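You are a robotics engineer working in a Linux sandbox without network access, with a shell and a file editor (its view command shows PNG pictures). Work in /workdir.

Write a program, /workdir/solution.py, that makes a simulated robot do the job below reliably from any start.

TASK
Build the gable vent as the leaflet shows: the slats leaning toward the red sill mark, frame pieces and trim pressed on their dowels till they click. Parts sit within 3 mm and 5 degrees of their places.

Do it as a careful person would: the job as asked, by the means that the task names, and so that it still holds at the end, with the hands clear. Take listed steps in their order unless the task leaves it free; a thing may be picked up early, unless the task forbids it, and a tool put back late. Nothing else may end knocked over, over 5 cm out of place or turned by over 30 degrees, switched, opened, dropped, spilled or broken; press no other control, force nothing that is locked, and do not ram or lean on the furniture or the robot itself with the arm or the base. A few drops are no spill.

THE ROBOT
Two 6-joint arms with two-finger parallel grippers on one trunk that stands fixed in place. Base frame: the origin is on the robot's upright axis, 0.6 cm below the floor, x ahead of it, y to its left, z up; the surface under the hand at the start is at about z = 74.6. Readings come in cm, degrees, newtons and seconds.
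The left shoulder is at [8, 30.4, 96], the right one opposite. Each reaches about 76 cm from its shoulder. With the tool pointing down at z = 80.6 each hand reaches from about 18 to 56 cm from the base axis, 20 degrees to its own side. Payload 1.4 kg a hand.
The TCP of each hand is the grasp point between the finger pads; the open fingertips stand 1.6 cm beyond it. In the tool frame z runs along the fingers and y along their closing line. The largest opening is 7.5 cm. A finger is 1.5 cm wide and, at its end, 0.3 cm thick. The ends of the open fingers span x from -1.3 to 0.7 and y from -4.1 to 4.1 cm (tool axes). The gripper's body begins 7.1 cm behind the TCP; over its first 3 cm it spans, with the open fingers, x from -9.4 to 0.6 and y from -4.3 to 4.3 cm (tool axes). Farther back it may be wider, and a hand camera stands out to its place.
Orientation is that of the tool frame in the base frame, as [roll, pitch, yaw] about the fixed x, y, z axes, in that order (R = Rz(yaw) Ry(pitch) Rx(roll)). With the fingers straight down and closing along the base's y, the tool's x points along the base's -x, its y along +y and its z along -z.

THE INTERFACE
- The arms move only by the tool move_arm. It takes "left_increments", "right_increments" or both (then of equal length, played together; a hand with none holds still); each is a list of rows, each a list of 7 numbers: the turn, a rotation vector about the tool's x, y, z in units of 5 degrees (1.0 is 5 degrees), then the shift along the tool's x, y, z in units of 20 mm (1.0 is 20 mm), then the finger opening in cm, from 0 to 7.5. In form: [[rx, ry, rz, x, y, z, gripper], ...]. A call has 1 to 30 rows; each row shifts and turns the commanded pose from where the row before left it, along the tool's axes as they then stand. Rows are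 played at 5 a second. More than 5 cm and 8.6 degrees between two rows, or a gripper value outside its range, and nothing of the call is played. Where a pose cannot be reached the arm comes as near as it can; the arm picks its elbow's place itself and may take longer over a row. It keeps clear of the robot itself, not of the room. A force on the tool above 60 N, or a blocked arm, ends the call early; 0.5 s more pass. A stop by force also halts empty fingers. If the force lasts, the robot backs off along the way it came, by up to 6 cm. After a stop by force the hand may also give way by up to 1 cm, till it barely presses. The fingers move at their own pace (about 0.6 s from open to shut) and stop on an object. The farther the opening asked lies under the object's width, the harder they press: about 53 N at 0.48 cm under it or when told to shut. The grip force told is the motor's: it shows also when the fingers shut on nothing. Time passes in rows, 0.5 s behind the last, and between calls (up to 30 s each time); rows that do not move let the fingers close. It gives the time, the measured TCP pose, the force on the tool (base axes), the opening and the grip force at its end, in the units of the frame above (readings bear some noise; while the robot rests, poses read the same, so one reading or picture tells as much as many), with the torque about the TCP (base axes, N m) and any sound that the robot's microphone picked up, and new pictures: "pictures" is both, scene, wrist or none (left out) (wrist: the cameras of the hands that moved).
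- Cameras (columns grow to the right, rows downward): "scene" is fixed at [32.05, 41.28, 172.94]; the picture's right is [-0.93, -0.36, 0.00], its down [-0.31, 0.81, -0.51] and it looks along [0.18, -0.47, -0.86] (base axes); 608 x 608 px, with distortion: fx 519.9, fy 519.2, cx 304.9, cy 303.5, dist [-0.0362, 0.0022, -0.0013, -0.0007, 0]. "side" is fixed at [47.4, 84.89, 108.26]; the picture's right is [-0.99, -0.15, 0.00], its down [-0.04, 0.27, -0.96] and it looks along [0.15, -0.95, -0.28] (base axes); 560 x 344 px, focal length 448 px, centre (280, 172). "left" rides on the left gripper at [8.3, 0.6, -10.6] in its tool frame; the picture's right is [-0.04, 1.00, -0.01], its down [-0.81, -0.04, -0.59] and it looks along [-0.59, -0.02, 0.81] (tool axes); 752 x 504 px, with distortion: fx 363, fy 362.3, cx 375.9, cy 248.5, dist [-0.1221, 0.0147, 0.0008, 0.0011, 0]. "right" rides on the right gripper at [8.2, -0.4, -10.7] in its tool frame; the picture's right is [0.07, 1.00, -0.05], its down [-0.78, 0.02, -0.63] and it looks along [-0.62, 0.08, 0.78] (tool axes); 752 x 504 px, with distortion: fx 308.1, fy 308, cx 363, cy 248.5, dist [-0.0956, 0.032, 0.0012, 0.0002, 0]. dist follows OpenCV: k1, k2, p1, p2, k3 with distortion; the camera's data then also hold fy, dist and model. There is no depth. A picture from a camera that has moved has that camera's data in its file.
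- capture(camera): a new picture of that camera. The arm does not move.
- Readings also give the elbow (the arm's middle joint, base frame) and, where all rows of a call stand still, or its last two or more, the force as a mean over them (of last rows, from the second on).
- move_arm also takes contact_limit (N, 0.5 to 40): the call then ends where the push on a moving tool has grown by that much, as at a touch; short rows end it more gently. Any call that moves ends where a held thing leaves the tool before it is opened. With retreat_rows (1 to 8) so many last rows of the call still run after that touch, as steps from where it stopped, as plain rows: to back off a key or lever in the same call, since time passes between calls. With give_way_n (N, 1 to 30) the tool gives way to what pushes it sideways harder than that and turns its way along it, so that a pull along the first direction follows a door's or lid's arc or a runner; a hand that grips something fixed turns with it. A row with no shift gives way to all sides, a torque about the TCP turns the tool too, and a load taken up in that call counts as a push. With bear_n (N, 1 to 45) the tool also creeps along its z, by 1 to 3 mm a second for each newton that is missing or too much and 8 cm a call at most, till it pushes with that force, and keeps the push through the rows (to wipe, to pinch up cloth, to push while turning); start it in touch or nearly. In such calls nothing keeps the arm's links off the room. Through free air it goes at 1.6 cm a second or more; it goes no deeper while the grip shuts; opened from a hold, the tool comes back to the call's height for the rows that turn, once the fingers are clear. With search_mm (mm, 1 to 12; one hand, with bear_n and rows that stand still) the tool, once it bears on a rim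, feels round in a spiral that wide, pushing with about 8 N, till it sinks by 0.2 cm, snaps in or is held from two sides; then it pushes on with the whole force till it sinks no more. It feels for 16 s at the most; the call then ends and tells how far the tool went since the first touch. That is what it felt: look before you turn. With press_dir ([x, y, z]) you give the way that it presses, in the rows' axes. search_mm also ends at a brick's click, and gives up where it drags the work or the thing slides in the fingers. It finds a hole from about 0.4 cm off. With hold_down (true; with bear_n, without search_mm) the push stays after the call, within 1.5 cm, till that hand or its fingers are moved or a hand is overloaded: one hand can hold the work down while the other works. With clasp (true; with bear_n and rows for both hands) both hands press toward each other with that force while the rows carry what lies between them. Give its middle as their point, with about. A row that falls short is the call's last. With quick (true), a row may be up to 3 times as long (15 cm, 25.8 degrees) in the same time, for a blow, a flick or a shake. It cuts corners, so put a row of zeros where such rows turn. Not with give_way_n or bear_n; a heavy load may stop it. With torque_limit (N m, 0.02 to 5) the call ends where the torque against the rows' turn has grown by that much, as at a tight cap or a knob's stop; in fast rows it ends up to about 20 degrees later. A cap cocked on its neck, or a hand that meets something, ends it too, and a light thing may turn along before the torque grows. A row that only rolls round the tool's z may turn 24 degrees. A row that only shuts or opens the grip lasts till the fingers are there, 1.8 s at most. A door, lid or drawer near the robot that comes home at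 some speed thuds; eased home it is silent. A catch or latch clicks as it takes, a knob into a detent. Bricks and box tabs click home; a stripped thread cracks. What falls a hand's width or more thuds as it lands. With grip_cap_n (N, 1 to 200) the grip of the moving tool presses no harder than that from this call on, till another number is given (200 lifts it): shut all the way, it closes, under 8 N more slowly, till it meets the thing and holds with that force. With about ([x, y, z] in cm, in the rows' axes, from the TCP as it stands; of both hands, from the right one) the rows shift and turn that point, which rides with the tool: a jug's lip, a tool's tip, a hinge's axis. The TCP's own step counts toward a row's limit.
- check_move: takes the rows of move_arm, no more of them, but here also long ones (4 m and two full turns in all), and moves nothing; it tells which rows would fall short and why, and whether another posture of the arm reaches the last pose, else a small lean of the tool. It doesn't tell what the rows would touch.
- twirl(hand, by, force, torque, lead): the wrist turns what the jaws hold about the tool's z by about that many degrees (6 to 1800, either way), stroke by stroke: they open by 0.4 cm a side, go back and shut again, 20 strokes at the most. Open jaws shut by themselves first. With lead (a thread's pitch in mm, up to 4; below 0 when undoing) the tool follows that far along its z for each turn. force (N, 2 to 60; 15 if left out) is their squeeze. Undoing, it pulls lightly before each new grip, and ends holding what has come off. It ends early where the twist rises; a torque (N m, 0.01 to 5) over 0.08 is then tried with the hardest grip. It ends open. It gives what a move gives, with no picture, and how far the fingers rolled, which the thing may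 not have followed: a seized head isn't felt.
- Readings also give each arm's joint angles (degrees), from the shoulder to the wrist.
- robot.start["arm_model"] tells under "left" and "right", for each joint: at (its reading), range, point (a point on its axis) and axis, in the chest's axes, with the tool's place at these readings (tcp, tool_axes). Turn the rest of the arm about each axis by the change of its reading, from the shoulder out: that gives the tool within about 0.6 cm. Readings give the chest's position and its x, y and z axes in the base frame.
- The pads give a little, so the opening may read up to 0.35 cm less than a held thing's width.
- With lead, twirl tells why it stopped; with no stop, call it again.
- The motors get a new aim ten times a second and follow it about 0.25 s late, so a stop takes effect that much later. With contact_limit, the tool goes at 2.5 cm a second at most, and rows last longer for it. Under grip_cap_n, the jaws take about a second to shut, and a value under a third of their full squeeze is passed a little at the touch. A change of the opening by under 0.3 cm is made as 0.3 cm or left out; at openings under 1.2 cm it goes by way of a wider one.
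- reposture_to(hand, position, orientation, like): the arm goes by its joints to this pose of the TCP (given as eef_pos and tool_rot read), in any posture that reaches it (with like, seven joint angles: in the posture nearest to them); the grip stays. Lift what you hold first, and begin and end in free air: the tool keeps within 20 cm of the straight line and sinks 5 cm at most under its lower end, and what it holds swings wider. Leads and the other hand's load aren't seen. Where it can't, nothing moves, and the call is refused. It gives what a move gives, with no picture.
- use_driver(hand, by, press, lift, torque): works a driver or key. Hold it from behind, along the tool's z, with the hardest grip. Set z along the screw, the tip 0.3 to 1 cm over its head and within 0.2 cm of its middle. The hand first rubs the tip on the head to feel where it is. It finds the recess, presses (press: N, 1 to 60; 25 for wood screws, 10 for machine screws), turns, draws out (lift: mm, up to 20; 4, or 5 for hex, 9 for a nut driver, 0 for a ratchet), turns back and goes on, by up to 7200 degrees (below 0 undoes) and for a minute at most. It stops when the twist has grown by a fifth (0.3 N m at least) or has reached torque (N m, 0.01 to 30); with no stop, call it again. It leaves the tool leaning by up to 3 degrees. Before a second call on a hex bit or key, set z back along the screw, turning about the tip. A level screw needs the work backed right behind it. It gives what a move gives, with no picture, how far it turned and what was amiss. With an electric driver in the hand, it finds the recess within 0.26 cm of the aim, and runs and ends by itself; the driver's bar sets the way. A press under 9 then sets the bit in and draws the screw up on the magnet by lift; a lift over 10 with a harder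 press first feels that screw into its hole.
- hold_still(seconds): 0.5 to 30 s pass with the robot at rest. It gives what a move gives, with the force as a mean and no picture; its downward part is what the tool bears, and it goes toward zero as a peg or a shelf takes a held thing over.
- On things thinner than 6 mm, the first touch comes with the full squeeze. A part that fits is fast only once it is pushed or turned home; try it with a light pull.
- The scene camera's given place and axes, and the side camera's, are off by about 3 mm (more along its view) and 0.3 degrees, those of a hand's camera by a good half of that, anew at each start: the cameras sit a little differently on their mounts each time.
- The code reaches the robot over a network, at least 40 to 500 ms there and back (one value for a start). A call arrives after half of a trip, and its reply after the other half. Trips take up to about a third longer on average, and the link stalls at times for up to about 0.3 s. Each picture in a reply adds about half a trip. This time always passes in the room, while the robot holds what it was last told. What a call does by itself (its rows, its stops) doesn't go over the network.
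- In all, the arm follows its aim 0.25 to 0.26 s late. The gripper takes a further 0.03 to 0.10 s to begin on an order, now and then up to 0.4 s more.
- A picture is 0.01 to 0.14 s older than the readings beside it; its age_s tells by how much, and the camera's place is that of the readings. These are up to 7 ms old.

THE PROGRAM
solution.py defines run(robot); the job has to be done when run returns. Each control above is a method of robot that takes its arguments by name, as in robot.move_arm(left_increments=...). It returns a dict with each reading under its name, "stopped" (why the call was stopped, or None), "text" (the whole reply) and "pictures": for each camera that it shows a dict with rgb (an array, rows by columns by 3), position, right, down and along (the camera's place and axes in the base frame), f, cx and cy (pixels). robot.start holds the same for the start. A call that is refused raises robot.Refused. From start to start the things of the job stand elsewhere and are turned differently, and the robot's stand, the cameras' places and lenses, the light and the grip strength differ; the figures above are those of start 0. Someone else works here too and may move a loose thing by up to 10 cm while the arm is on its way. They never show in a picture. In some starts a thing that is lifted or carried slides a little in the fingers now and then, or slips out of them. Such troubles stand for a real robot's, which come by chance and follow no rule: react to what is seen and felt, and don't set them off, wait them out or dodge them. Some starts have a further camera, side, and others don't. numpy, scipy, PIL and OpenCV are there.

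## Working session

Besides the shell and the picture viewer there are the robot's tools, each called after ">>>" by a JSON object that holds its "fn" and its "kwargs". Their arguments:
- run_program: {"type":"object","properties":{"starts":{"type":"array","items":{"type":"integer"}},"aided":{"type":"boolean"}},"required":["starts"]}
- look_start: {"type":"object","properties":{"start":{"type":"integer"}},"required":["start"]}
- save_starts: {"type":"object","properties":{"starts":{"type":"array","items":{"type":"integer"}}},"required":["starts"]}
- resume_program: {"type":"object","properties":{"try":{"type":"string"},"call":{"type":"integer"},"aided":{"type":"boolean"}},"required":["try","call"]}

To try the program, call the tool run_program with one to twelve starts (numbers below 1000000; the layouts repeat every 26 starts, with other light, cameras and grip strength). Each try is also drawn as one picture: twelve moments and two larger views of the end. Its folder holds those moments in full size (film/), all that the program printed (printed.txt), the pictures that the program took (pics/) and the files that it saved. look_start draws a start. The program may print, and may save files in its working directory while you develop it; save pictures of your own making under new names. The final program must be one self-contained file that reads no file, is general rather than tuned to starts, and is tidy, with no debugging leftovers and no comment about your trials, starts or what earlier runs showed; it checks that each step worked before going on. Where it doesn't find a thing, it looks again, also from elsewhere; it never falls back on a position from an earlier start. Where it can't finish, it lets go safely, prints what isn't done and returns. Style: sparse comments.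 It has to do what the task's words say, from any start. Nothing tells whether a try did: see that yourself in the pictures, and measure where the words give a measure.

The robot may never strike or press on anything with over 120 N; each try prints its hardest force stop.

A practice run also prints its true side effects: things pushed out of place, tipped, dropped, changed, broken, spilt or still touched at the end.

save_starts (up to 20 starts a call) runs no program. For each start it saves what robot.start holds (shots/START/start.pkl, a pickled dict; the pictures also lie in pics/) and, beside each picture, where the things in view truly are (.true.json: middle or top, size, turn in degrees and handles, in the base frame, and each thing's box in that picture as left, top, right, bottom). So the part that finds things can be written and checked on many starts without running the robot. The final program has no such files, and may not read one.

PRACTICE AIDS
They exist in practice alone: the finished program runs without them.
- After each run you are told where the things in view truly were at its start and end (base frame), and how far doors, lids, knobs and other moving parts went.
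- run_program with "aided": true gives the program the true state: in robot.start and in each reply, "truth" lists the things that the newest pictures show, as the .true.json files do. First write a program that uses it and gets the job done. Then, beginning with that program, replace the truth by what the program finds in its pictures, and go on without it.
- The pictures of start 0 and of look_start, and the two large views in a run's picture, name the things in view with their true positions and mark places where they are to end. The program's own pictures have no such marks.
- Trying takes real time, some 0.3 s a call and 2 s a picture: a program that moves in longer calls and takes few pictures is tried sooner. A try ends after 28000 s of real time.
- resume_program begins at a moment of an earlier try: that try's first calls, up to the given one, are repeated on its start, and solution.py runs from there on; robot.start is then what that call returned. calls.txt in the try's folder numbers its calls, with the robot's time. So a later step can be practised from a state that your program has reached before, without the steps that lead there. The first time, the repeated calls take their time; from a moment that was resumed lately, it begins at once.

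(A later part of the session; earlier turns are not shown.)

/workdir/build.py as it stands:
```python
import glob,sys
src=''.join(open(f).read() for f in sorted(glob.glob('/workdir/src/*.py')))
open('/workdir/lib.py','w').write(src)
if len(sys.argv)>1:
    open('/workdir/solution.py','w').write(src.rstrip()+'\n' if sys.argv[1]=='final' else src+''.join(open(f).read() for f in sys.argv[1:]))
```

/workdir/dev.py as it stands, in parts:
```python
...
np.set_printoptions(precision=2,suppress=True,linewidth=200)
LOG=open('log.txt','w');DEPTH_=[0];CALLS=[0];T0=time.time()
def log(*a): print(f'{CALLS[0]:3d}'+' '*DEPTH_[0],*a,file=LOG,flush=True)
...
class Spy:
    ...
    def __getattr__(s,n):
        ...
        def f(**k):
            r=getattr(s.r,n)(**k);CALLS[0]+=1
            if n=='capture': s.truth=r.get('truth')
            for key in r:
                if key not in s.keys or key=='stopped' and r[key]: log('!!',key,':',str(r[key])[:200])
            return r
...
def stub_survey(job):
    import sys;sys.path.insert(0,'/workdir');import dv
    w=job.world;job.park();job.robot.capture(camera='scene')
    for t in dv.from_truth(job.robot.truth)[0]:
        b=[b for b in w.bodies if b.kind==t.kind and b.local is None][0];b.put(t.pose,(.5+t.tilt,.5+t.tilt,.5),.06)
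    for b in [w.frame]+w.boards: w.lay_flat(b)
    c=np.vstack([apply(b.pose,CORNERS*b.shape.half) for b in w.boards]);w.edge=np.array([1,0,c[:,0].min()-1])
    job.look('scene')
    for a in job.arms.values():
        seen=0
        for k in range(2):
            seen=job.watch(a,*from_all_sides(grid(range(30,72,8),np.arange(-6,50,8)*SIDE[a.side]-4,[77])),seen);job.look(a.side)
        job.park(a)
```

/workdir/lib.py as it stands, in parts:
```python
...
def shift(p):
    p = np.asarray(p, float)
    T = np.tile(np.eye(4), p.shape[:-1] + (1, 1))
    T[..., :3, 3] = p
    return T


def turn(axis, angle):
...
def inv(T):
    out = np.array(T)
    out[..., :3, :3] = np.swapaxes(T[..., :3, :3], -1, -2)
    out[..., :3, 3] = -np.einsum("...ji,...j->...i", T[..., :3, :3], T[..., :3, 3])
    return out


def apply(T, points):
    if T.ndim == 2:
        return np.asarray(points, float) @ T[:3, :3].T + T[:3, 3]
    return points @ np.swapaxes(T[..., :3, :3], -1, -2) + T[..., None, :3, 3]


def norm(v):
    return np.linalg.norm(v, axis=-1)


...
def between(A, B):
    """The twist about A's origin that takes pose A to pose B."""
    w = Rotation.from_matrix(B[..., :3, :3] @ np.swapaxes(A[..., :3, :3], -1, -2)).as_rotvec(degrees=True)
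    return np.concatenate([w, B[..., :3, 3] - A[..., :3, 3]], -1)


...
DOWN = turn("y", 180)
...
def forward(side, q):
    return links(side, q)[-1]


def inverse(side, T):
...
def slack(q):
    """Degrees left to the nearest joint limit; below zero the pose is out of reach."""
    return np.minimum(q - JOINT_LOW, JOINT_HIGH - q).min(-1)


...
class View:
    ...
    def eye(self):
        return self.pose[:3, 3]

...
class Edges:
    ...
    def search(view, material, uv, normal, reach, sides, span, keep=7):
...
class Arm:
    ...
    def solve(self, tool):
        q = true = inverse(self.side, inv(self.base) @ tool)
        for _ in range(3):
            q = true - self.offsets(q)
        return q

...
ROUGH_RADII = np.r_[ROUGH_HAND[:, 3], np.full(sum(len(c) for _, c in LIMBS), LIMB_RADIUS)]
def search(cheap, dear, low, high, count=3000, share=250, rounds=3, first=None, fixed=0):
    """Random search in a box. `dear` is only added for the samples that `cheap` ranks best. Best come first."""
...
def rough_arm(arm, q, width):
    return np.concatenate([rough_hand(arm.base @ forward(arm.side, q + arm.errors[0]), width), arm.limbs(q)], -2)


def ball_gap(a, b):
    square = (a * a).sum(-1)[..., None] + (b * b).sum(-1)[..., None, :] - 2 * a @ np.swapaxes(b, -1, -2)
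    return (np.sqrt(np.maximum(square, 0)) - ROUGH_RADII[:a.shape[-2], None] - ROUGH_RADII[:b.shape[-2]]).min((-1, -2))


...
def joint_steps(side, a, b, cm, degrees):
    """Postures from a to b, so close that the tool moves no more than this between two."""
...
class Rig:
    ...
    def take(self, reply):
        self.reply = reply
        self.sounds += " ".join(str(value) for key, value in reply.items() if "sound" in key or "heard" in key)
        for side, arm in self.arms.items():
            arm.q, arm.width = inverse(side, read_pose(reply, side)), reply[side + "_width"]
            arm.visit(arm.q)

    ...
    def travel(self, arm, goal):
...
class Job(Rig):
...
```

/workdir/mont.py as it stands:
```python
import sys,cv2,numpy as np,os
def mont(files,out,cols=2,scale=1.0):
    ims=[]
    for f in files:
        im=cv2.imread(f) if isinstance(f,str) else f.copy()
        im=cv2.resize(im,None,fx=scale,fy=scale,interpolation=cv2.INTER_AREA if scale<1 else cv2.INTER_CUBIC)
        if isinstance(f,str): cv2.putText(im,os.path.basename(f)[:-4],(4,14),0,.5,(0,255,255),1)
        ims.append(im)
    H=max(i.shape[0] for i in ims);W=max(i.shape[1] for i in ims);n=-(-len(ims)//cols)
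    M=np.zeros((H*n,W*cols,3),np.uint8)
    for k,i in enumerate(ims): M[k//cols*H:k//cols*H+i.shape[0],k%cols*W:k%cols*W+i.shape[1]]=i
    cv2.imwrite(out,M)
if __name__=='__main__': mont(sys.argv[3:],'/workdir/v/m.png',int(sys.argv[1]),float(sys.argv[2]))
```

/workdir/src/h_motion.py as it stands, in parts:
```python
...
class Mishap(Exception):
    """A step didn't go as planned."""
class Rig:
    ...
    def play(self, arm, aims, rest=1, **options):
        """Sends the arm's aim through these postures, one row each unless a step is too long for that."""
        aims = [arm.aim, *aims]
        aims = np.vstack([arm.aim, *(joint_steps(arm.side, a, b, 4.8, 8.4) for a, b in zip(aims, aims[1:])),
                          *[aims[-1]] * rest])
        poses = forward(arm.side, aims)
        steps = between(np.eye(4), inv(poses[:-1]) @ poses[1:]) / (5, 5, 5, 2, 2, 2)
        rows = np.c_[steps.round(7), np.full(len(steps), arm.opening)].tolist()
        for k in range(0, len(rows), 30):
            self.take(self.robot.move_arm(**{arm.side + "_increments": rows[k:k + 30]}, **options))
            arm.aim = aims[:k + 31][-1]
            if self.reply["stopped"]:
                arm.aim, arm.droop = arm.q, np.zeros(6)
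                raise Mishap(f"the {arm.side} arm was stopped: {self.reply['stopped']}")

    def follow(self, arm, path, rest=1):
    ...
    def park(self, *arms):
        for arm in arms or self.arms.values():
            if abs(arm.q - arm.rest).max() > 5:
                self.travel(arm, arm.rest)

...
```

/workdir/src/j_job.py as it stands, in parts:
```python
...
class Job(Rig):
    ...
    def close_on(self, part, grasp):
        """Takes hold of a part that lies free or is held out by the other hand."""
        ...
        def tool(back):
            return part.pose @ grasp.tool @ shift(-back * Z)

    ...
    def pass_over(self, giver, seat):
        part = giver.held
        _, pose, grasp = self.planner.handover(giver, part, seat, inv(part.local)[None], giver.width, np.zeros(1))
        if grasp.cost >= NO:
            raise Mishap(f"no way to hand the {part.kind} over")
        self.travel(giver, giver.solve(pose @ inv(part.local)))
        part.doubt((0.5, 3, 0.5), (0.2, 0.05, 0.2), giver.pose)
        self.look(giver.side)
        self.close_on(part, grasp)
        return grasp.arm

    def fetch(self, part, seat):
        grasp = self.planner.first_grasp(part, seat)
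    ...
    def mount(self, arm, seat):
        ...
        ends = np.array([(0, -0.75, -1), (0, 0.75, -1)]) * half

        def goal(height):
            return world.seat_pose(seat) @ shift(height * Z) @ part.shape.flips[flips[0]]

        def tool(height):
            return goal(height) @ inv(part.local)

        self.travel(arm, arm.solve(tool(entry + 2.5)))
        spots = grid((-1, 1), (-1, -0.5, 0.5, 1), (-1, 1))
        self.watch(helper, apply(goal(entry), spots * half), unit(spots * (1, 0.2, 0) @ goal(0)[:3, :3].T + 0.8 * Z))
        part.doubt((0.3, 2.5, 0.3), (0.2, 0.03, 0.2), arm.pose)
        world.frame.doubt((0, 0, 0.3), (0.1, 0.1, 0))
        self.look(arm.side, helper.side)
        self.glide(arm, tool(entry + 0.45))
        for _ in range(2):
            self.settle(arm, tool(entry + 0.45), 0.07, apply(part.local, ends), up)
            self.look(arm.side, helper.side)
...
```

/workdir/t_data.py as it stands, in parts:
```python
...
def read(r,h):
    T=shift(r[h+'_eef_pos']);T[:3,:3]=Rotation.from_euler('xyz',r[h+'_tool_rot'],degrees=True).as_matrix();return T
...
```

>>> {"fn": "run_program", "kwargs": {"starts": [18], "aided": true}}

```text
start 18: the program crashed; ended at 113 s after 57 calls; force stops 0; side effects: gv jamb left is still touched; picture: runs/011_start18/film.png
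truly, at the start (base frame, cm): screened back frame middle [53.1, 2.8, 75.6], turned -98.0 degrees; cedar slat middle [34.5, -24.4, 78.0], turned 94.0 degrees; cedar slat middle [38.2, -24.2, 78.0], turned 94.0 degrees; cedar slat middle [42.0, -23.9, 78.0], turned 94.0 degrees; cedar slat middle [45.8, -23.7, 78.0], turned 94.0 degrees; cedar slat middle [49.6, -23.4, 78.0], turned 94.0 degrees; left jamb middle [43.6, 24.8, 78.4], turned 90.0 degrees; right jamb middle [44.4, 29.1, 78.4], turned 87.0 degrees; frame rail middle [54.5, -25.1, 78.4], turned 83.0 degrees; frame rail middle [61.0, -23.1, 78.4], turned 92.0 degrees; long trim middle [46.1, 44.6, 76.1], turned 83.0 degrees; long trim middle [44.7, 36.6, 76.1], turned 85.0 degrees; short trim middle [47.7, -40.0, 76.1], turned -2.0 degrees; short trim middle [60.3, -39.0, 76.1], turned 78.0 degrees; jamb board middle [45.4, 33.9, 76.9], turned -97.0 degrees; slat board middle [48.5, -28.3, 76.9], turned -86.0 degrees
truly, at the end (base frame, cm): screened back frame middle [44.2, 2.4, 75.6], turned -96.0 degrees; cedar slat middle [34.5, -24.4, 78.0], turned 94.0 degrees; cedar slat middle [38.2, -24.2, 78.0], turned 94.0 degrees; cedar slat middle [42.0, -23.9, 78.0], turned 94.0 degrees; cedar slat middle [45.8, -23.7, 78.0], turned 94.0 degrees; cedar slat middle [49.6, -23.4, 78.0], turned 94.0 degrees; left jamb middle [47.6, -0.1, 92.0], turned -170.0 degrees; right jamb middle [44.4, 29.1, 78.4], turned 87.0 degrees; frame rail middle [54.5, -25.1, 78.4], turned 83.0 degrees; frame rail middle [61.0, -23.1, 78.4], turned 92.0 degrees; long trim middle [46.1, 44.6, 76.1], turned 83.0 degrees; long trim middle [44.7, 36.6, 76.1], turned 85.0 degrees; short trim middle [47.7, -40.0, 76.1], turned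 -2.0 degrees; short trim middle [60.3, -39.0, 76.1], turned 78.0 degrees; slat board middle [48.5, -28.3, 76.9], turned -86.0 degrees; jamb board middle [45.4, 33.9, 76.9], turned -97.0 degrees
Traceback (most recent call last):
  File "solution.py", line 1661, in run
    job.mount(job.fetch(part,seat),seat)
    ~~~~~~~~~^^^^^^^^^^^^^^^^^^^^^^^^^^^
  File "solution.py", line 1580, in w
    try: r=_f(self,*a,**k)
           ~~^^^^^^^^^^^^^
  File "solution.py", line 1549, in mount
    self.watch(helper, apply(goal(entry), spots * half), unit(spots * (1, 0.2, 0) @ goal(0)[:3, :3].T + 0.8 * Z))
    ~~~~~~~~~~^^^^^^^^^^^^^^^^^^^^^^^^^^^^^^^^^^^^^^^^^^^^^^^^^^^^^^^^^^^^^^^^^^^^^^^^^^^^^^^^^^^^^^^^^^^^^^^^^^^
  File "solution.py", line 1421, in watch
    self.travel(arm, q)
    ~~~~~~~~~~~^^^^^^^^
  File "solution.py", line 1374, in travel
    raise Mishap(f"no free way for the {arm.side} arm")
<run_path>.Mishap: no free way for the left arm
```

```bash
cd /workdir && cut -c1-170 $(ls -d runs/* | tail -1)/log.txt | head -80
```

```text
  1 !! left joints allow a turn about the tool's z of : [120.0, -120.0]
  2 !! right joints allow a turn about the tool's z of : [120.0, -120.0]
  3 !! taken : 
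  5 !! taken : 
  5 see s bo30/90 bo42/87 le78/69 lo65/67 lo47/61 fr73/168
  6 !! left joints allow a turn about the tool's z of : [10.0, -230.0]
  8 !! taken : 
  8 see l fr74/304 ri74/176 le88/138 lo67/131 bo60/95 lo87/101 ra86/77 bo78/77 ra85/70 sl87/61
  9 !! left joints allow a turn about the tool's z of : [40.0, -200.0]
 11 !! taken : 
 11 see l le74/228 fr69/202 ri80/188 bo81/97
 12 !! left joints allow a turn about the tool's z of : [120.0, -120.0]
 13 !! right joints allow a turn about the tool's z of : [220.0, -20.0]
 15 !! taken : 
 15 see r fr77/121 bo79/86 sh62/70 sh62/68
 16 !! right joints allow a turn about the tool's z of : [180.0, -60.0]
 18 !! taken : 
 18 see r fr78/162 sl81/93 sl88/86 sl72/87 sl90/82 sl88/79 ra89/79 ra88/73 bo74/70
 19 !! right joints allow a turn about the tool's z of : [120.0, -120.0]
 19 bring_frame 
 19  frame_move  -> G(l c4.2 [-1.   0.1 -0.2  0.6  0.9  0.   0. ])  1.9s
 19  close_on frame@[53  3 75] G(l c4.2 [-1.   0.1 -0.2  0.6  0.9  0.   0. ])
 20   !! left joints allow a turn about the tool's z of : [60.0, -180.0]
 22   !! taken : 
 22   see l fr68/209 ra84/65
 23   !! left joints allow a turn about the tool's z of : [60.0, -180.0]
 24   !! left joints allow a turn about the tool's z of : [60.0, -180.0]
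 25   !! left joints allow a turn about the tool's z of : [60.0, -180.0]
 26   !! left joints allow a turn about the tool's z of : [60.0, -180.0]
 27   !! left joints allow a turn about the tool's z of : [60.0, -180.0]
 28  !! left joints allow a turn about the tool's z of : [60.0, -180.0]
 29  !! left joints allow a turn about the tool's z of : [60.0, -180.0]
 30  !! left joints allow a turn about the tool's z of : [60.0, -180.0]
 32  !! taken : 
 32  see l fr71/219 sl79/65
 32  frame_move  ->   0.8s
 32 frame [43.97  4.17 75.05] ([43.9, 4.2, 75.6], -102.0, 0)
 32 fetch left jamb@[44 25 78] >left jamb
 32  first_grasp left jamb@[44 25 78] >left jamb -> G(l c12.0 [ -0.2   2.4 -47.4   2.    0.5  -0.    0. ]) 0.8s
 32  close_on left jamb@[44 25 78] G(l c12.0 [ -0.2   2.4 -47.4   2.    0.5  -0.    0. ])
 33   !! left joints allow a turn about the tool's z of : [130.0, -110.0]
 35   !! taken : 
 35   see l ri59/230 fr67/206 lo78/102 le78/101 lo63/94 bo73/70
 36   !! left joints allow a turn about the tool's z of : [130.0, -110.0]
 37   !! left joints allow a turn about the tool's z of : [130.0, -110.0]
 38   !! left joints allow a turn about the tool's z of : [130.0, -110.0]
 39   !! left joints allow a turn about the tool's z of : [130.0, -110.0]
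 40   !! left joints allow a turn about the tool's z of : [130.0, -110.0]
 41  !! left joints allow a turn about the tool's z of : [130.0, -110.0]
 43  !! taken : 
 43  see l ri60/137 fr73/104 lo79/95 lo63/87 le59/62 hand[ 0.15 -0.6  -0.55  0.   -0.01 -0.01]
 43  pass_over L >left jamb
 44   !! left joints allow a turn about the tool's z of : [80.0, -150.0]
 46   !! taken : 
 46   see l ra78/66 le67/62 hand[-0.02  0.5  -0.03 -0.02 -0.03 -0.  ]
 46   close_on left jamb@[41 -8 87] G(r c7.4 [-0.5 -3.3 29.1  2.7  1.   0.   0. ])
 47    !! right joints allow a turn about the tool's z of : [40.0, -200.0]
 49    !! taken : 
 50    !! taken : 
 50    see r fr77/189 bo80/143 le80/99 sl79/98 hand[-0.31 -0.13  0.36  0.08 -0.24 -0.28]
 50    see l ra80/66 le69/63 hand[-0.07 -0.12 -0.04  0.02 -0.    0.02]
 51    !! right joints allow a turn about the tool's z of : [40.0, -200.0]
 52    !! right joints allow a turn about the tool's z of : [30.0, -200.0]
 53    !! right joints allow a turn about the tool's z of : [30.0, -200.0]
 54    !! left joints allow a turn about the tool's z of : [80.0, -150.0]
 55    !! left joints allow a turn about the tool's z of : [80.0, -150.0]
 55 mount R >left jamb
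 56  !! right joints allow a turn about the tool's z of : [170.0, -10.0]
 57  !! right hand out of reach, approached as far as the arm can : row 2 (row 2: the arm would meet the other arm; short by 0.6 cm and 3.0 degrees)
 57  !! right joints allow a turn about the tool's z of : [180.0, 0.0]
 57  MISHAP no free way for the left arm
```

View /workdir/runs/011_start18/film.png

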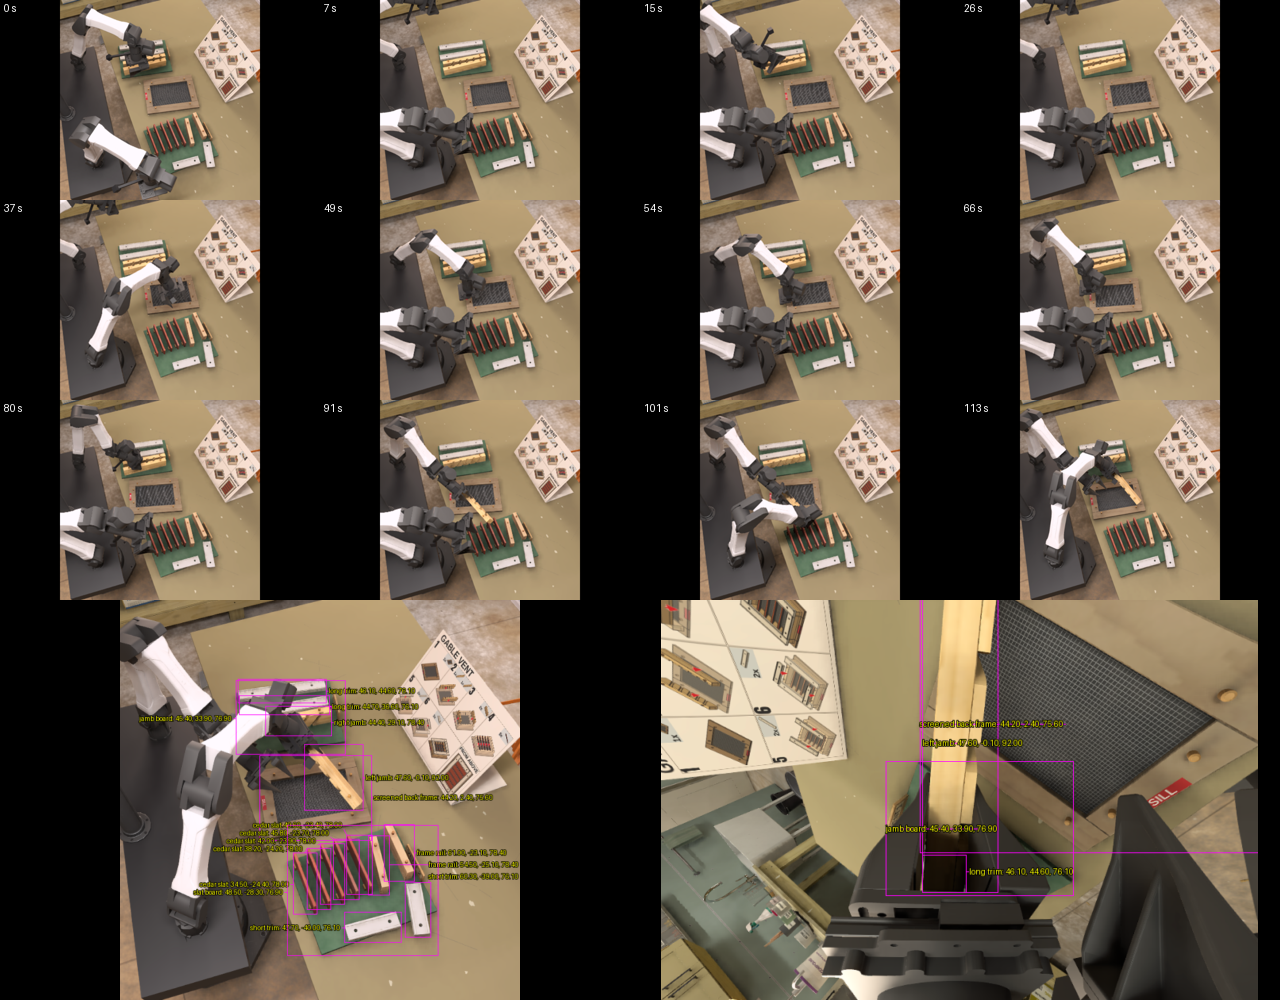

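```bash
cd /workdir && d=runs/011_start18/ov && python3 mont.py 2 1 $d/022l.jpg $d/035l.jpg $d/050r.jpg $d/050l.jpg
```

```text
(no output)
```

View /workdir/v/m.png

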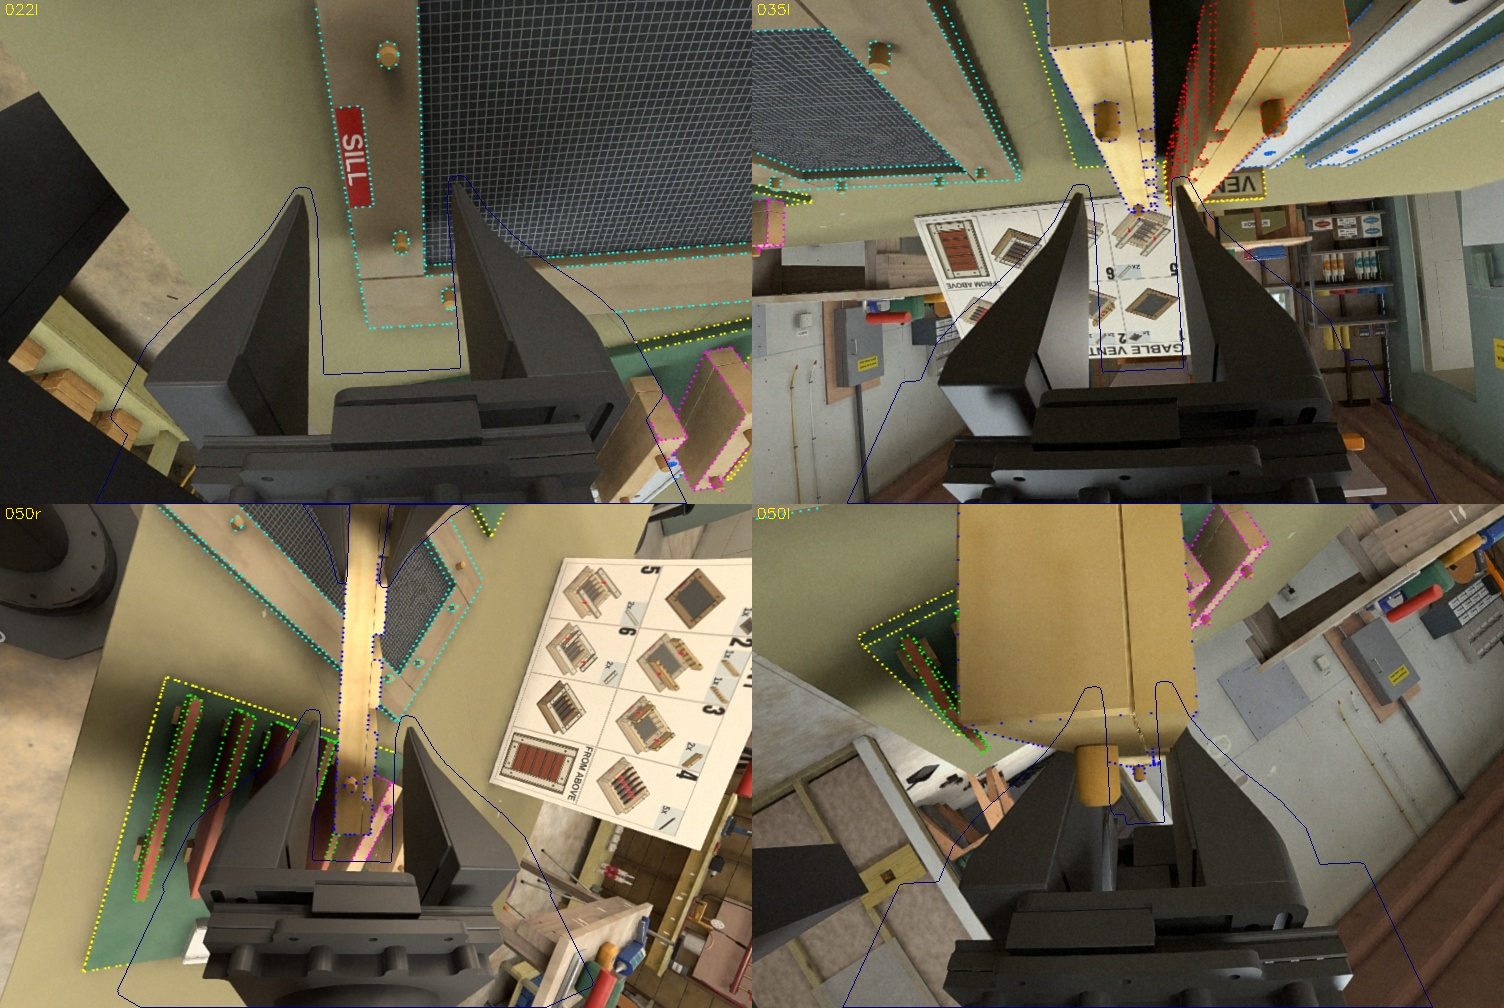

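```bash
cd /workdir && sed -i "s/if key not in s.keys or key/if key not in s.keys and key!='taken' and 'allow a turn' not in key or key/" dev.py && cat > t_b.py <<'EOF'
def run(robot):
    job=Job(Spy(robot));w=job.world;L,R=job.arms['left'],job.arms['right'];rng=np.random.default_rng(0)
    def rows(a,Q):
        P=forward('right',np.vstack([a.aim,Q]));s=between(np.eye(4),inv(P[:-1])@P[1:])/(5,5,5,2,2,2);return np.c_[s,np.full(len(s),a.opening)].tolist()
    TL=shift((36,2,92))@turn('x',-40)@DOWN;L.opening=4.6;R.opening=3.8;job.travel(L,L.solve(TL))
    job.travel(R,R.solve(shift((36,-22,100))@turn('x',30)@DOWN))
    out=[];bl=rough_arm(L,L.q,4.6);import re
    for k in range(3000):
        T=shift(TL[:3,3]+rng.normal(size=3)*(6,4,3))@turn('x',rng.uniform(0,60))@turn('y',rng.uniform(-40,40))@turn('z',rng.uniform(-180,180))@DOWN
        Q=inverse('right',T@shift(np.linspace(-11,0,23)[:,None]*Z))
        if slack(Q).min()<5: continue
        pre=np.linspace(R.aim,Q[0],7)[1:-1];Q=np.vstack([pre,Q]);B=rough_arm(R,Q,3.8);g=ball_gap(B,bl)
        if g[:6].min()<5 or g[-1]>0: continue
        r=robot.check_move(right_increments=rows(R,Q));t=str(r.get('right hand would fall short'))
        m=re.search(r'(\d+)',t);i=int(m.group(1))-1 if m else len(Q)-1
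        D=norm(B[i][:,None]-bl)-ROUGH_RADII[:,None]-ROUGH_RADII;a,b=np.unravel_index(D.argmin(),D.shape)
        log(f'{g[i-1]:.1f} {g[i]:.1f}',apply(inv(forward('right',Q[i])),B[i,a]).round(),apply(inv(forward('left',L.q)),bl[b]).round(),t[:150] if len(out)<2 or not m else '');out.append((L.q,Q,i,t))
        if len(out)==45: break
    pickle.dump(out,open('out.pkl','wb'))
    r=robot.move_arm(right_increments=rows(R,np.vstack([joint_steps('right',R.aim,Q[5],4,8),Q[8::3]])));job.take(r);log(r['text'][:600]);log(R.q,Q[i],Q[-1])
    p=R.pose;job.take(robot.move_arm(right_increments=[[0,0,0,0,0,-1,3.8]]*5+[[0]*6+[3.8]]));log(between(np.eye(4),inv(p)@R.pose))
EOF
python3 build.py dev.py t_b.py
```

```text
(no output)
```

>>> {"fn": "run_program", "kwargs": {"starts": [18], "aided": true}}

```text
start 18: the program ran to its end; ended at 17 s after 49 calls; force stops 0; side effects: none; picture: runs/012_start18/film.png
truly, at the start (base frame, cm): screened back frame middle [53.1, 2.8, 75.6], turned -98.0 degrees; cedar slat middle [34.5, -24.4, 78.0], turned 94.0 degrees; cedar slat middle [38.2, -24.2, 78.0], turned 94.0 degrees; cedar slat middle [42.0, -23.9, 78.0], turned 94.0 degrees; cedar slat middle [45.8, -23.7, 78.0], turned 94.0 degrees; cedar slat middle [49.6, -23.4, 78.0], turned 94.0 degrees; left jamb middle [43.6, 24.8, 78.4], turned 90.0 degrees; right jamb middle [44.4, 29.1, 78.4], turned 87.0 degrees; frame rail middle [54.5, -25.1, 78.4], turned 83.0 degrees; frame rail middle [61.0, -23.1, 78.4], turned 92.0 degrees; long trim middle [46.1, 44.6, 76.1], turned 83.0 degrees; long trim middle [44.7, 36.6, 76.1], turned 85.0 degrees; short trim middle [47.7, -40.0, 76.1], turned -2.0 degrees; short trim middle [60.3, -39.0, 76.1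], turned 78.0 degrees; jamb board middle [45.4, 33.9, 76.9], turned -97.0 degrees; slat board middle [48.5, -28.3, 76.9], turned -86.0 degrees
truly, at the end (base frame, cm): screened back frame middle [53.1, 2.8, 75.6], turned -98.0 degrees; cedar slat middle [34.5, -24.4, 78.0], turned 94.0 degrees; cedar slat middle [38.2, -24.2, 78.0], turned 94.0 degrees; cedar slat middle [42.0, -23.9, 78.0], turned 94.0 degrees; cedar slat middle [45.8, -23.7, 78.0], turned 94.0 degrees; cedar slat middle [49.6, -23.4, 78.0], turned 94.0 degrees; left jamb middle [43.6, 24.8, 78.4], turned 90.0 degrees; right jamb middle [44.4, 29.1, 78.4], turned 87.0 degrees; frame rail middle [54.5, -25.1, 78.4], turned 83.0 degrees; frame rail middle [61.0, -23.1, 78.4], turned 92.0 degrees; long trim middle [46.1, 44.6, 76.1], turned 83.0 degrees; long trim middle [44.7, 36.6, 76.1], turned 85.0 degrees; short trim middle [47.7, -40.0, 76.1], turned -2.0 degrees; short trim middle [60.3, -39.0, 76.1], turned 78.0 degrees; slat board middle [48.5, -28.3, 76.9], turned -86.0 degrees; jamb board middle [45.4, 33.9, 76.9], turned -97.0 degrees
```

```bash
cd /workdir && cut -c1-220 $(ls -d runs/* | tail -1)/log.txt | head -80
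```

```text
  2 -2.1 -2.5 [-8.  3. -6.] [-8. -4. -6.] None
  2 -0.3 -0.6 [ 0. -2.  1.] [ 0.  3. -0.] None
  2 -0.1 -0.4 [-1.  2.  0.] [-1. -3. -3.] None
  2 -0.7 -0.8 [-1.  3. -3.] [-1. -3.  0.] None
  2 -0.9 -1.0 [ 0. -2.  0.] [-1. -3. -3.] None
  2 -2.2 -2.1 [-1. -2.  0.] [-4. -4. -6.] None
  2 -0.7 -1.1 [ 0. -2.  1.] [-4. -3. -3.] None
  2 -1.7 -1.9 [-4. -3. -3.] [-0. -3. -2.] None
  2 -1.6 -1.9 [-7.  3. -6.] [-4. -3. -3.] None
  2 -0.1 -0.6 [-8.  3. -6.] [-1. -3. -8.] None
  2 -1.6 -1.2 [-4.  3. -3.] [ 0. -2.  1.] None
  2 0.1 -0.1 [-8.  3. -8.] [  9.   0. -12.] None
  2 -2.2 -2.5 [-8.  3. -8.] [-1. -3. -8.] None
  2 -2.7 -2.9 [-7. -3. -6.] [-8. -3. -8.] None
  2 -0.0 -0.2 [ 0. -2.  1.] [ 0. -2.  1.] None
  2 -2.1 -2.4 [-3. -2. -2.] [-4. -4. -6.] None
  2 -1.1 -1.4 [-8.  3. -6.] [-1. -3. -3.] None
  2 -0.6 -0.9 [-1. -2.  0.] [-1. -3.  0.] None
  2 0.2 -0.1 [-4.  3. -3.] [ 0. -2.  1.] None
  2 -0.7 -1.1 [-3.  2. -1.] [-1. -3. -3.] None
  2 -1.3 -1.7 [-8. -0. -8.] [-1. -3. -3.] None
  2 -1.6 -1.7 [-2. -3. -3.] [-1. -4. -6.] None
  2 0.1 -0.1 [-4. -3. -3.] [  6.   0. -12.] None
  2 0.4 -0.0 [-7.  3. -6.] [-2. -3. -2.] None
  2 -0.1 -0.4 [-3.  2. -2.] [-1. -3. -3.] None
  2 -0.3 -0.6 [-4. -3. -3.] [-1. -3.  0.] None
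  2 -0.4 -0.7 [-8.  3. -6.] [-1. -3. -3.] None
  2 -2.2 -2.5 [-7. -3. -5.] [-4. -3. -8.] None
  2 -0.9 -1.3 [-1. -3. -3.] [-0. -3.  0.] None
  2 -0.1 -0.3 [-0. -2.  1.] [-0. -3.  0.] None
  2 -0.6 -0.7 [-1. -3. -3.] [-0. -3. -2.] None
  2 -0.6 -1.0 [-4.  3. -3.] [-1. -3. -3.] None
  2 0.1 -0.2 [-8.  0. -8.] [-1. -3. -8.] None
  2 -0.2 -0.4 [-4.  3. -6.] [-8. -4. -6.] None
  2 -0.3 -0.6 [-8. -3. -5.] [-4. -4. -6.] None
  2 -0.5 -0.8 [-4.  3. -3.] [-1. -3. -3.] None
  2 -1.1 -1.5 [-3. -2. -1.] [-0. -3. -2.] None
  2 -2.1 -2.3 [-3. -2. -2.] [-1. -4. -6.] None
  2 -1.8 -2.0 [-4.  3. -3.] [-0. -3. -2.] None
  2 -0.3 -0.6 [-3.  2. -2.] [-8. -4. -6.] None
  2 -0.4 -0.5 [-1.  2.  0.] [-0. -3. -2.] None
  2 -0.8 -1.2 [-1.  2.  0.] [-0. -3. -2.] None
  2 0.0 -0.0 [-0. -2.  1.] [0. 2. 1.] None
  2 -1.8 -1.9 [-2. -3. -3.] [-1. -3. -3.] None
  2 -2.1 -2.2 [-8. -3. -5.] [-1. -3. -8.] None
  2 time_s: 15.6
left_eef_pos: [36.04, 2.02, 92.25]
left_tool_rot: [-139.7, 0.0, 179.8]
left_contact_force: [1.1, -0.3, 2.2]
left_wrist_torque: [0.09, 0.06, 0.05]
left_width: 4.59
left_gripper_force: 0.1
left_joint angles: [26.5, 22.7, 0.0, 100.7, 35.9, 54.5, 32.9]
left_elbow: [16.92, 24.51, 120.3]
right_eef_pos: [40.46, -2.43, 94.24]
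right_tool_rot: [-141.8, 11.1, -74.4]
right_contact_force: [-1.7, 0.1, 2.2]
right_wrist_torque: [-0.12, 0.05, -0.13]
right_width: 3.81
right_gripper_force: 0.2
right_joint angles: [47.8, 11.8, 0.0, 110.7, 19.5, 101.6, -57.9]
right_elbow: [11.01, -24.5, 121.8]
right j
  2 [ 47.79  11.76  20.75 -70.58 -11.62  57.97] [ 47.42  13.4   20.19 -71.47 -10.94  58.2 ] [ 47.42  13.4   20.19 -71.47 -10.94  58.2 ]
  2 [-1.22 -0.25 -0.45  0.08  0.53 -8.89]
```

```bash
cd /workdir && python3 - <<'EOF'
s=open('t_b.py').read()
s=s.replace("*(6,4,3))@turn('x',rng.uniform(0,60))","*(8,6,4))@turn('x',rng.uniform(-40,30))").replace("g[-1]>0","g[-1]>-1").replace("range(3000)","range(30000)").replace("==45","==24")
s=s.replace("t=str(r.get('right hand would fall short'))","t=str([v for k,v in r.items() if 'short' in k])").replace("if len(out)==24: break","if len(out)==1: log(r['text'][:300])\n        if len(out)>=24 and m and i<len(Q)-8 or len(out)>50: break").replace("log(r['text'][:600]);","")
s=s.replace("p=R.pose;","log(i,len(Q),r['text'][-300:]);p=R.pose;")
open('t_b.py','w').write(s)
s=open('dev.py').read()
s=s.replace("            if n=='capture': s.truth","            pickle.dump((CALLS[0],n,k,{a:b for a,b in r.items() if a!='pictures'}),REC);REC.flush()\n            if n=='capture': s.truth").replace("LOG=open(","REC=open('rec.pkl','wb');LOG=open(")
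open('dev.py','w').write(s)
EOF
python3 build.py dev.py t_b.py
```

```text
(no output)
```

>>> {"fn": "run_program", "kwargs": {"starts": [18], "aided": true}}

```text
start 18: the program ran to its end; ended at 19 s after 55 calls; force stops 0; side effects: none; picture: runs/013_start18/film.png
truly, at the start (base frame, cm): screened back frame middle [53.1, 2.8, 75.6], turned -98.0 degrees; cedar slat middle [34.5, -24.4, 78.0], turned 94.0 degrees; cedar slat middle [38.2, -24.2, 78.0], turned 94.0 degrees; cedar slat middle [42.0, -23.9, 78.0], turned 94.0 degrees; cedar slat middle [45.8, -23.7, 78.0], turned 94.0 degrees; cedar slat middle [49.6, -23.4, 78.0], turned 94.0 degrees; left jamb middle [43.6, 24.8, 78.4], turned 90.0 degrees; right jamb middle [44.4, 29.1, 78.4], turned 87.0 degrees; frame rail middle [54.5, -25.1, 78.4], turned 83.0 degrees; frame rail middle [61.0, -23.1, 78.4], turned 92.0 degrees; long trim middle [46.1, 44.6, 76.1], turned 83.0 degrees; long trim middle [44.7, 36.6, 76.1], turned 85.0 degrees; short trim middle [47.7, -40.0, 76.1], turned -2.0 degrees; short trim middle [60.3, -39.0, 76.1], turned 78.0 degrees; jamb board middle [45.4, 33.9, 76.9], turned -97.0 degrees; slat board middle [48.5, -28.3, 76.9], turned -86.0 degrees
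truly, at the end (base frame, cm): screened back frame middle [53.1, 2.8, 75.6], turned -98.0 degrees; cedar slat middle [34.5, -24.4, 78.0], turned 94.0 degrees; cedar slat middle [38.2, -24.2, 78.0], turned 94.0 degrees; cedar slat middle [42.0, -23.9, 78.0], turned 94.0 degrees; cedar slat middle [45.8, -23.7, 78.0], turned 94.0 degrees; cedar slat middle [49.6, -23.4, 78.0], turned 94.0 degrees; left jamb middle [43.6, 24.8, 78.4], turned 90.0 degrees; right jamb middle [44.4, 29.1, 78.4], turned 87.0 degrees; frame rail middle [54.5, -25.1, 78.4], turned 83.0 degrees; frame rail middle [61.0, -23.1, 78.4], turned 92.0 degrees; long trim middle [46.1, 44.6, 76.1], turned 83.0 degrees; long trim middle [44.7, 36.6, 76.1], turned 85.0 degrees; short trim middle [47.7, -40.0, 76.1], turned -2.0 degrees; short trim middle [60.3, -39.0, 76.1], turned 78.0 degrees; jamb board middle [45.4, 33.9, 76.9], turned -97.0 degrees; slat board middle [48.5, -28.3, 76.9], turned -86.0 degrees
```

```bash
cd /workdir && cut -c1-260 $(ls -d runs/* | tail -1)/log.txt | head -70
```

```text
  2 -0.8 -1.2 [-8. -3. -6.] [-8. -3. -8.] []
  2 every row is in reach
  2 -2.1 -2.4 [-2.  2. -2.] [-1. -4. -6.] []
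  2 -0.9 -1.2 [-3. -2. -2.] [-1. -3. -3.] []
  2 -1.4 -1.6 [-8.  3. -6.] [-1. -3. -8.] []
  2 -1.1 -1.2 [-8. -3. -5.] [ 0. -3.  0.] []
  2 -3.3 -3.2 [-8. -3. -6.] [-1. -3. -8.] []
  2 -1.7 -1.7 [-4.  3. -3.] [-8. -4. -6.] []
  2 -2.1 -2.1 [-8. -3. -6.] [-1. -4. -6.] []
  2 -0.9 -1.0 [-4. -3. -3.] [-0. -3. -2.] []
  2 -2.4 -2.4 [-7. -3. -6.] [-8. -4. -6.] []
  2 -1.3 -1.4 [-8.  3. -6.] [  9.   0. -12.] []
  2 -1.5 -1.9 [0. 2. 1.] [-4. -4. -6.] []
  2 -1.4 -1.8 [-7.  3. -6.] [-1. -3. -8.] []
  2 -2.2 -2.3 [-8. -3. -8.] [-1. -3. -8.] []
  2 -1.4 -1.6 [-4.  3. -3.] [-1. -3. -3.] []
  2 -1.6 -1.9 [-8. -0. -8.] [  9.   0. -12.] []
  2 -1.3 -1.7 [-8. -3. -6.] [-1. -4. -6.] []
  2 -1.6 -1.6 [-8.  3. -5.] [-1. -3. -8.] []
  2 -2.1 -2.2 [-8. -3. -6.] [-1. -4. -6.] []
  2 -1.2 -1.1 [-1.  2. -0.] [-3. -3. -2.] []
  2 -2.5 -2.9 [-8.  3. -6.] [-1. -4. -6.] []
  2 -1.5 -1.4 [-0. -2.  1.] [-1. -3. -3.] []
  2 -2.4 -2.6 [-7. -3. -6.] [-1. -4. -6.] []
  2 -1.7 -2.2 [-8. -3. -6.] [-8. -3. -8.] []
  2 -0.9 -1.1 [-8.  3. -8.] [  9.   0. -12.] []
  2 -1.2 -1.3 [-4.  3. -3.] [  9.   0. -12.] []
  2 -1.9 -1.9 [-4.  3. -6.] [-1. -4. -6.] []
  2 -2.0 -2.0 [-2.  2. -2.] [-4. -3. -8.] []
  2 -1.0 -1.1 [-0.  2.  0.] [-1. -4. -6.] []
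  2 -2.3 -2.4 [-7.  3. -6.] [-8. -3. -8.] []
  2 -1.1 -1.5 [-4. -3. -3.] [-1. -3. -3.] []
  2 -0.9 -1.2 [-4.  3. -3.] [-1. -3. -8.] []
  2 -1.2 -1.7 [-3. -2. -2.] [-1. -3. -8.] []
  2 -1.1 -1.4 [-8.  3. -5.] [-1. -3. -8.] []
  2 -0.9 -1.4 [-8. -3. -6.] [-1. -3. -8.] []
  2 -1.8 -1.8 [-2. -2. -2.] [-1. -3. -8.] []
  2 -1.6 -1.9 [-1.  2. -0.] [-1. -4. -6.] []
  2 -2.5 -3.0 [-8.  3. -6.] [-1. -4. -6.] []
  2 -2.8 -3.0 [-8.  3. -6.] [-1. -3. -8.] []
  2 -1.5 -1.9 [0. 2. 1.] [-4. -4. -6.] []
  2 -1.5 -1.5 [-8.  3. -6.] [-3. -3. -2.] []
  2 -1.1 -1.5 [-8.  3. -6.] [-1. -4. -6.] []
  2 -2.1 -2.6 [-8.  3. -6.] [-1. -3. -8.] []
  2 -1.5 -1.7 [-8. -3. -6.] [-1. -3. -8.] []
  2 -1.4 -1.6 [-0.  2. -2.] [-1. -4. -6.] []
  2 -1.6 -2.1 [-8.  0. -8.] [-1. -4. -6.] []
  2 -1.9 -2.1 [-7. -3. -5.] [-1. -3. -8.] []
  2 -0.8 -1.0 [-8. -0. -8.] [  9.   0. -12.] []
  2 -3.0 -3.4 [-8.  3. -6.] [-1. -4. -6.] []
  2 -1.3 -1.6 [-8.  3. -6.] [-1. -3. -8.] []
  2 -0.9 -1.2 [-0. -2. -2.] [ 0. -3.  0.] []
  2 [ 45.82  10.54  15.15 -54.39  14.29  55.07] [ 46.58  12.87  16.31 -55.91  14.12  54.48] [ 46.58  12.87  16.31 -55.91  14.12  54.48]
  2 27 28 idth: 3.81
right_gripper_force: 0.1
right_joint angles: [45.8, 10.5, 0.0, 105.2, 35.6, 75.8, -55.1]
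right_elbow: [10.71, -25.09, 122.0]
right joints allow a turn about the tool's z of: [180.0, -60.0]
chest position: [-0.01, -0.02, 96.0]
chest axes: [[1.0, 0.0, 0.0], [0.0, 1.0, 0.0], [0.0, 0.0, 1.0]]
  2 [-2.03  1.69  0.6   0.71  0.76 -7.95]
```

```bash
cd /workdir && python3 - <<'EOF'
s=open('src/h_motion.py').read()
s=s.replace('''            if self.reply["stopped"]:
                arm.aim, arm.droop = arm.q, np.zeros(6)
                raise Mishap(f"the {arm.side} arm was stopped: {self.reply['stopped']}")
''','''            trouble = self.reply["stopped"] or next((v for k, v in self.reply.items() if "out of reach" in k), None)
            if trouble:
                arm.aim, arm.droop = arm.q, np.zeros(6)
                raise Mishap(f"the {arm.side} arm was stopped: {trouble}")
''')
open('src/h_motion.py','w').write(s)
s=open('src/j_job.py').read()
s=s.replace('''        self.close_on(part, grasp)
        return grasp.arm
''','''        self.close_on(part, grasp)
        self.park(giver)
        return grasp.arm
''')
s=s.replace('''        self.travel(arm, arm.solve(tool(entry + 2.5)))
''','''        self.park(helper)
        self.travel(arm, arm.solve(tool(entry + 2.5)))
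''')
open('src/j_job.py','w').write(s)
s=open('t_a.py').read()
s=s.replace('''    job.park()
''','''    job.park()
    for rows in ([[0,0,1.5,0,0,0,7.5]]*20,[[0,0,-1.5,0,0,0,7.5]]*8):
        job.take(job.robot.move_arm(left_increments=rows));log(job.arms['left'].q)
''')
open('t_a.py','w').write(s)
EOF
python3 build.py dev.py t_a.py
```

```text
(no output)
```

>>> {"fn": "run_program", "kwargs": {"starts": [18], "aided": true}}

```text
start 18: the program crashed; ended at 167 s after 99 calls; force stops 0; side effects: gv jamb left is still touched; picture: runs/014_start18/film.png
truly, at the start (base frame, cm): screened back frame middle [53.1, 2.8, 75.6], turned -98.0 degrees; cedar slat middle [34.5, -24.4, 78.0], turned 94.0 degrees; cedar slat middle [38.2, -24.2, 78.0], turned 94.0 degrees; cedar slat middle [42.0, -23.9, 78.0], turned 94.0 degrees; cedar slat middle [45.8, -23.7, 78.0], turned 94.0 degrees; cedar slat middle [49.6, -23.4, 78.0], turned 94.0 degrees; left jamb middle [43.6, 24.8, 78.4], turned 90.0 degrees; right jamb middle [44.4, 29.1, 78.4], turned 87.0 degrees; frame rail middle [54.5, -25.1, 78.4], turned 83.0 degrees; frame rail middle [61.0, -23.1, 78.4], turned 92.0 degrees; long trim middle [46.1, 44.6, 76.1], turned 83.0 degrees; long trim middle [44.7, 36.6, 76.1], turned 85.0 degrees; short trim middle [47.7, -40.0, 76.1], turned -2.0 degrees; short trim middle [60.3, -39.0, 76.1], turned 78.0 degrees; jamb board middle [45.4, 33.9, 76.9], turned -97.0 degrees; slat board middle [48.5, -28.3, 76.9], turned -86.0 degrees
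truly, at the end (base frame, cm): screened back frame middle [43.6, 4.1, 75.6], turned -99.0 degrees; cedar slat middle [34.5, -24.4, 78.0], turned 94.0 degrees; cedar slat middle [38.2, -24.2, 78.0], turned 94.0 degrees; cedar slat middle [42.0, -23.9, 78.0], turned 94.0 degrees; cedar slat middle [45.8, -23.7, 78.0], turned 94.0 degrees; cedar slat middle [49.6, -23.4, 78.0], turned 94.0 degrees; left jamb middle [45.3, 12.6, 79.9], turned -100.0 degrees; right jamb middle [44.4, 29.1, 78.4], turned 87.0 degrees; frame rail middle [54.5, -25.1, 78.4], turned 83.0 degrees; frame rail middle [61.0, -23.1, 78.4], turned 92.0 degrees; long trim middle [46.1, 44.6, 76.1], turned 83.0 degrees; long trim middle [44.7, 36.6, 76.1], turned 85.0 degrees; short trim middle [47.7, -40.0, 76.1], turned -2.0 degrees; short trim middle [60.3, -39.0, 76.1], turned 78.0 degrees; jamb board middle [45.4, 33.9, 76.9], turned -97.0 degrees; gable vent leaflet middle [89.5, 9.4, 87.7], turned -85.0 degrees
Traceback (most recent call last):
  File "solution.py", line 1665, in run
    job.mount(job.fetch(part,seat),seat)
    ~~~~~~~~~^^^^^^^^^^^^^^^^^^^^^^^^^^^
  File "solution.py", line 1583, in w
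    try: r=_f(self,*a,**k)
           ~~^^^^^^^^^^^^^
  File "solution.py", line 1561, in mount
    self.insert(arm, seat, goal, entry, early, ends)
    ~~~~~~~~~~~^^^^^^^^^^^^^^^^^^^^^^^^^^^^^^^^^^^^^
  File "solution.py", line 1651, in insert
    self.play(arm,np.linspace(arm.aim,q+arm.droop+arm.give(q,-f*up,part.middle),4)[1:],2);say(f'press {f}')
    ~~~~~~~~~^^^^^^^^^^^^^^^^^^^^^^^^^^^^^^^^^^^^^^^^^^^^^^^^^^^^^^^^^^^^^^^^^^^^^^^^^^^^
  File "solution.py", line 1356, in play
    raise Mishap(f"the {arm.side} arm was stopped: {trouble}")
<run_path>.Mishap: the right arm was stopped: stopped in row 5 (right hand): the arm was blocked; the commanded pose is now the measured one
```

```bash
cd /workdir && cut -c1-170 $(ls -d runs/* | tail -1)/log.txt | tail -n +20 | head -120
```

```text
 47   close_on left jamb@[ 44 -11  86] G(r c7.4 [-0.5 -3.3 29.1  2.7  1.   0.   0. ])
 51    see r fr76/123 sl91/77 bo78/113 le77/155 sl83/101 sl79/95 hand[-0.32 -0.53 -0.12  0.39 -0.44 -0.44]
 51    see l bo78/77 sl67/77 sl67/71 le62/52 sh42/13 hand[-0.38  0.14  0.11 -0.04  0.01  0.11]
 59 mount R >left jamb
 65  see r ri84/298 fr70/212 bo39/96 bo75/86 lo39/62 le90/65 hand[ 0.51  0.04 -0.02  0.07 -0.07 -0.13]
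 65  see l fr60/223 le85/140 bo88/61 sh33/18 hand[ 0.81  0.41 -0.12  0.02  0.14 -0.19]
 75  see r ri84/267 fr75/193 le92/95 bo75/91 bo36/70 lo42/15 hand[ 0.01  0.1  -0.01 -0.   -0.    0.02]
 75  see l fr63/210 le84/136 sh35/18 hand[-0.07  0.05  0.03 -0.01  0.02 -0.02]
 84  see r ri84/274 fr73/194 le91/96 bo77/90 bo34/71 lo43/18 hand[-0.02  0.01 -0.04  0.   -0.    0.01]
 84  see l fr64/208 le84/137 sh37/18 hand[-0.02  0.01  0.02 -0.    0.02 -0.01]
 90  above [-0.09 -0.11  1.55] [-0.11 -0.11  1.57] [1.4, 1.5, -2.5]
 91  in [-0.31  0.16  0.97] [-0.27  0.16  1.07] [0.8, 4.3, 2.7]
 94  see r ri84/288 fr74/196 le91/94 bo76/88 bo23/27 lo42/22 hand[ 0.   -0.01 -0.02 -0.   -0.    0.  ]
 94  see l fr65/211 le84/138 sh34/18 hand[-0.01  0.02  0.02 -0.01  0.01  0.  ]
 94  seen [-0.43  0.02  1.08] [-0.46  0.02  1.17] [0.7, 3.4, 2.5]
 95  press 5 [-0.43 -0.16  0.85] [-0.52 -0.16  0.8 ] [0.4, 2.5, 8.6]
 96  press 12 [-0.38 -0.28  0.63] [-0.5  -0.28  0.44] [-0.4, 1.4, 15.5]
 97  press 20 [-0.08 -0.51  0.24] [-0.22 -0.51 -0.14] [-0.6, -1.4, 23.2]
 98  press 28 [ 0.15 -0.76 -0.45] [-0.06 -0.77 -1.  ] [0.1, 3.0, 32.3]
 99  !! stopped : stopped in row 5 (right hand): the arm was blocked; the commanded pose is now the measured one
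 99  !! stops so far : 1
 99  !! stopped in row 5 (right hand) : the arm was blocked; the commanded pose is now the measured one
 99  MISHAP the right arm was stopped: stopped in row 5 (right hand): the arm was blocked; the commanded pose is now the measured one
```

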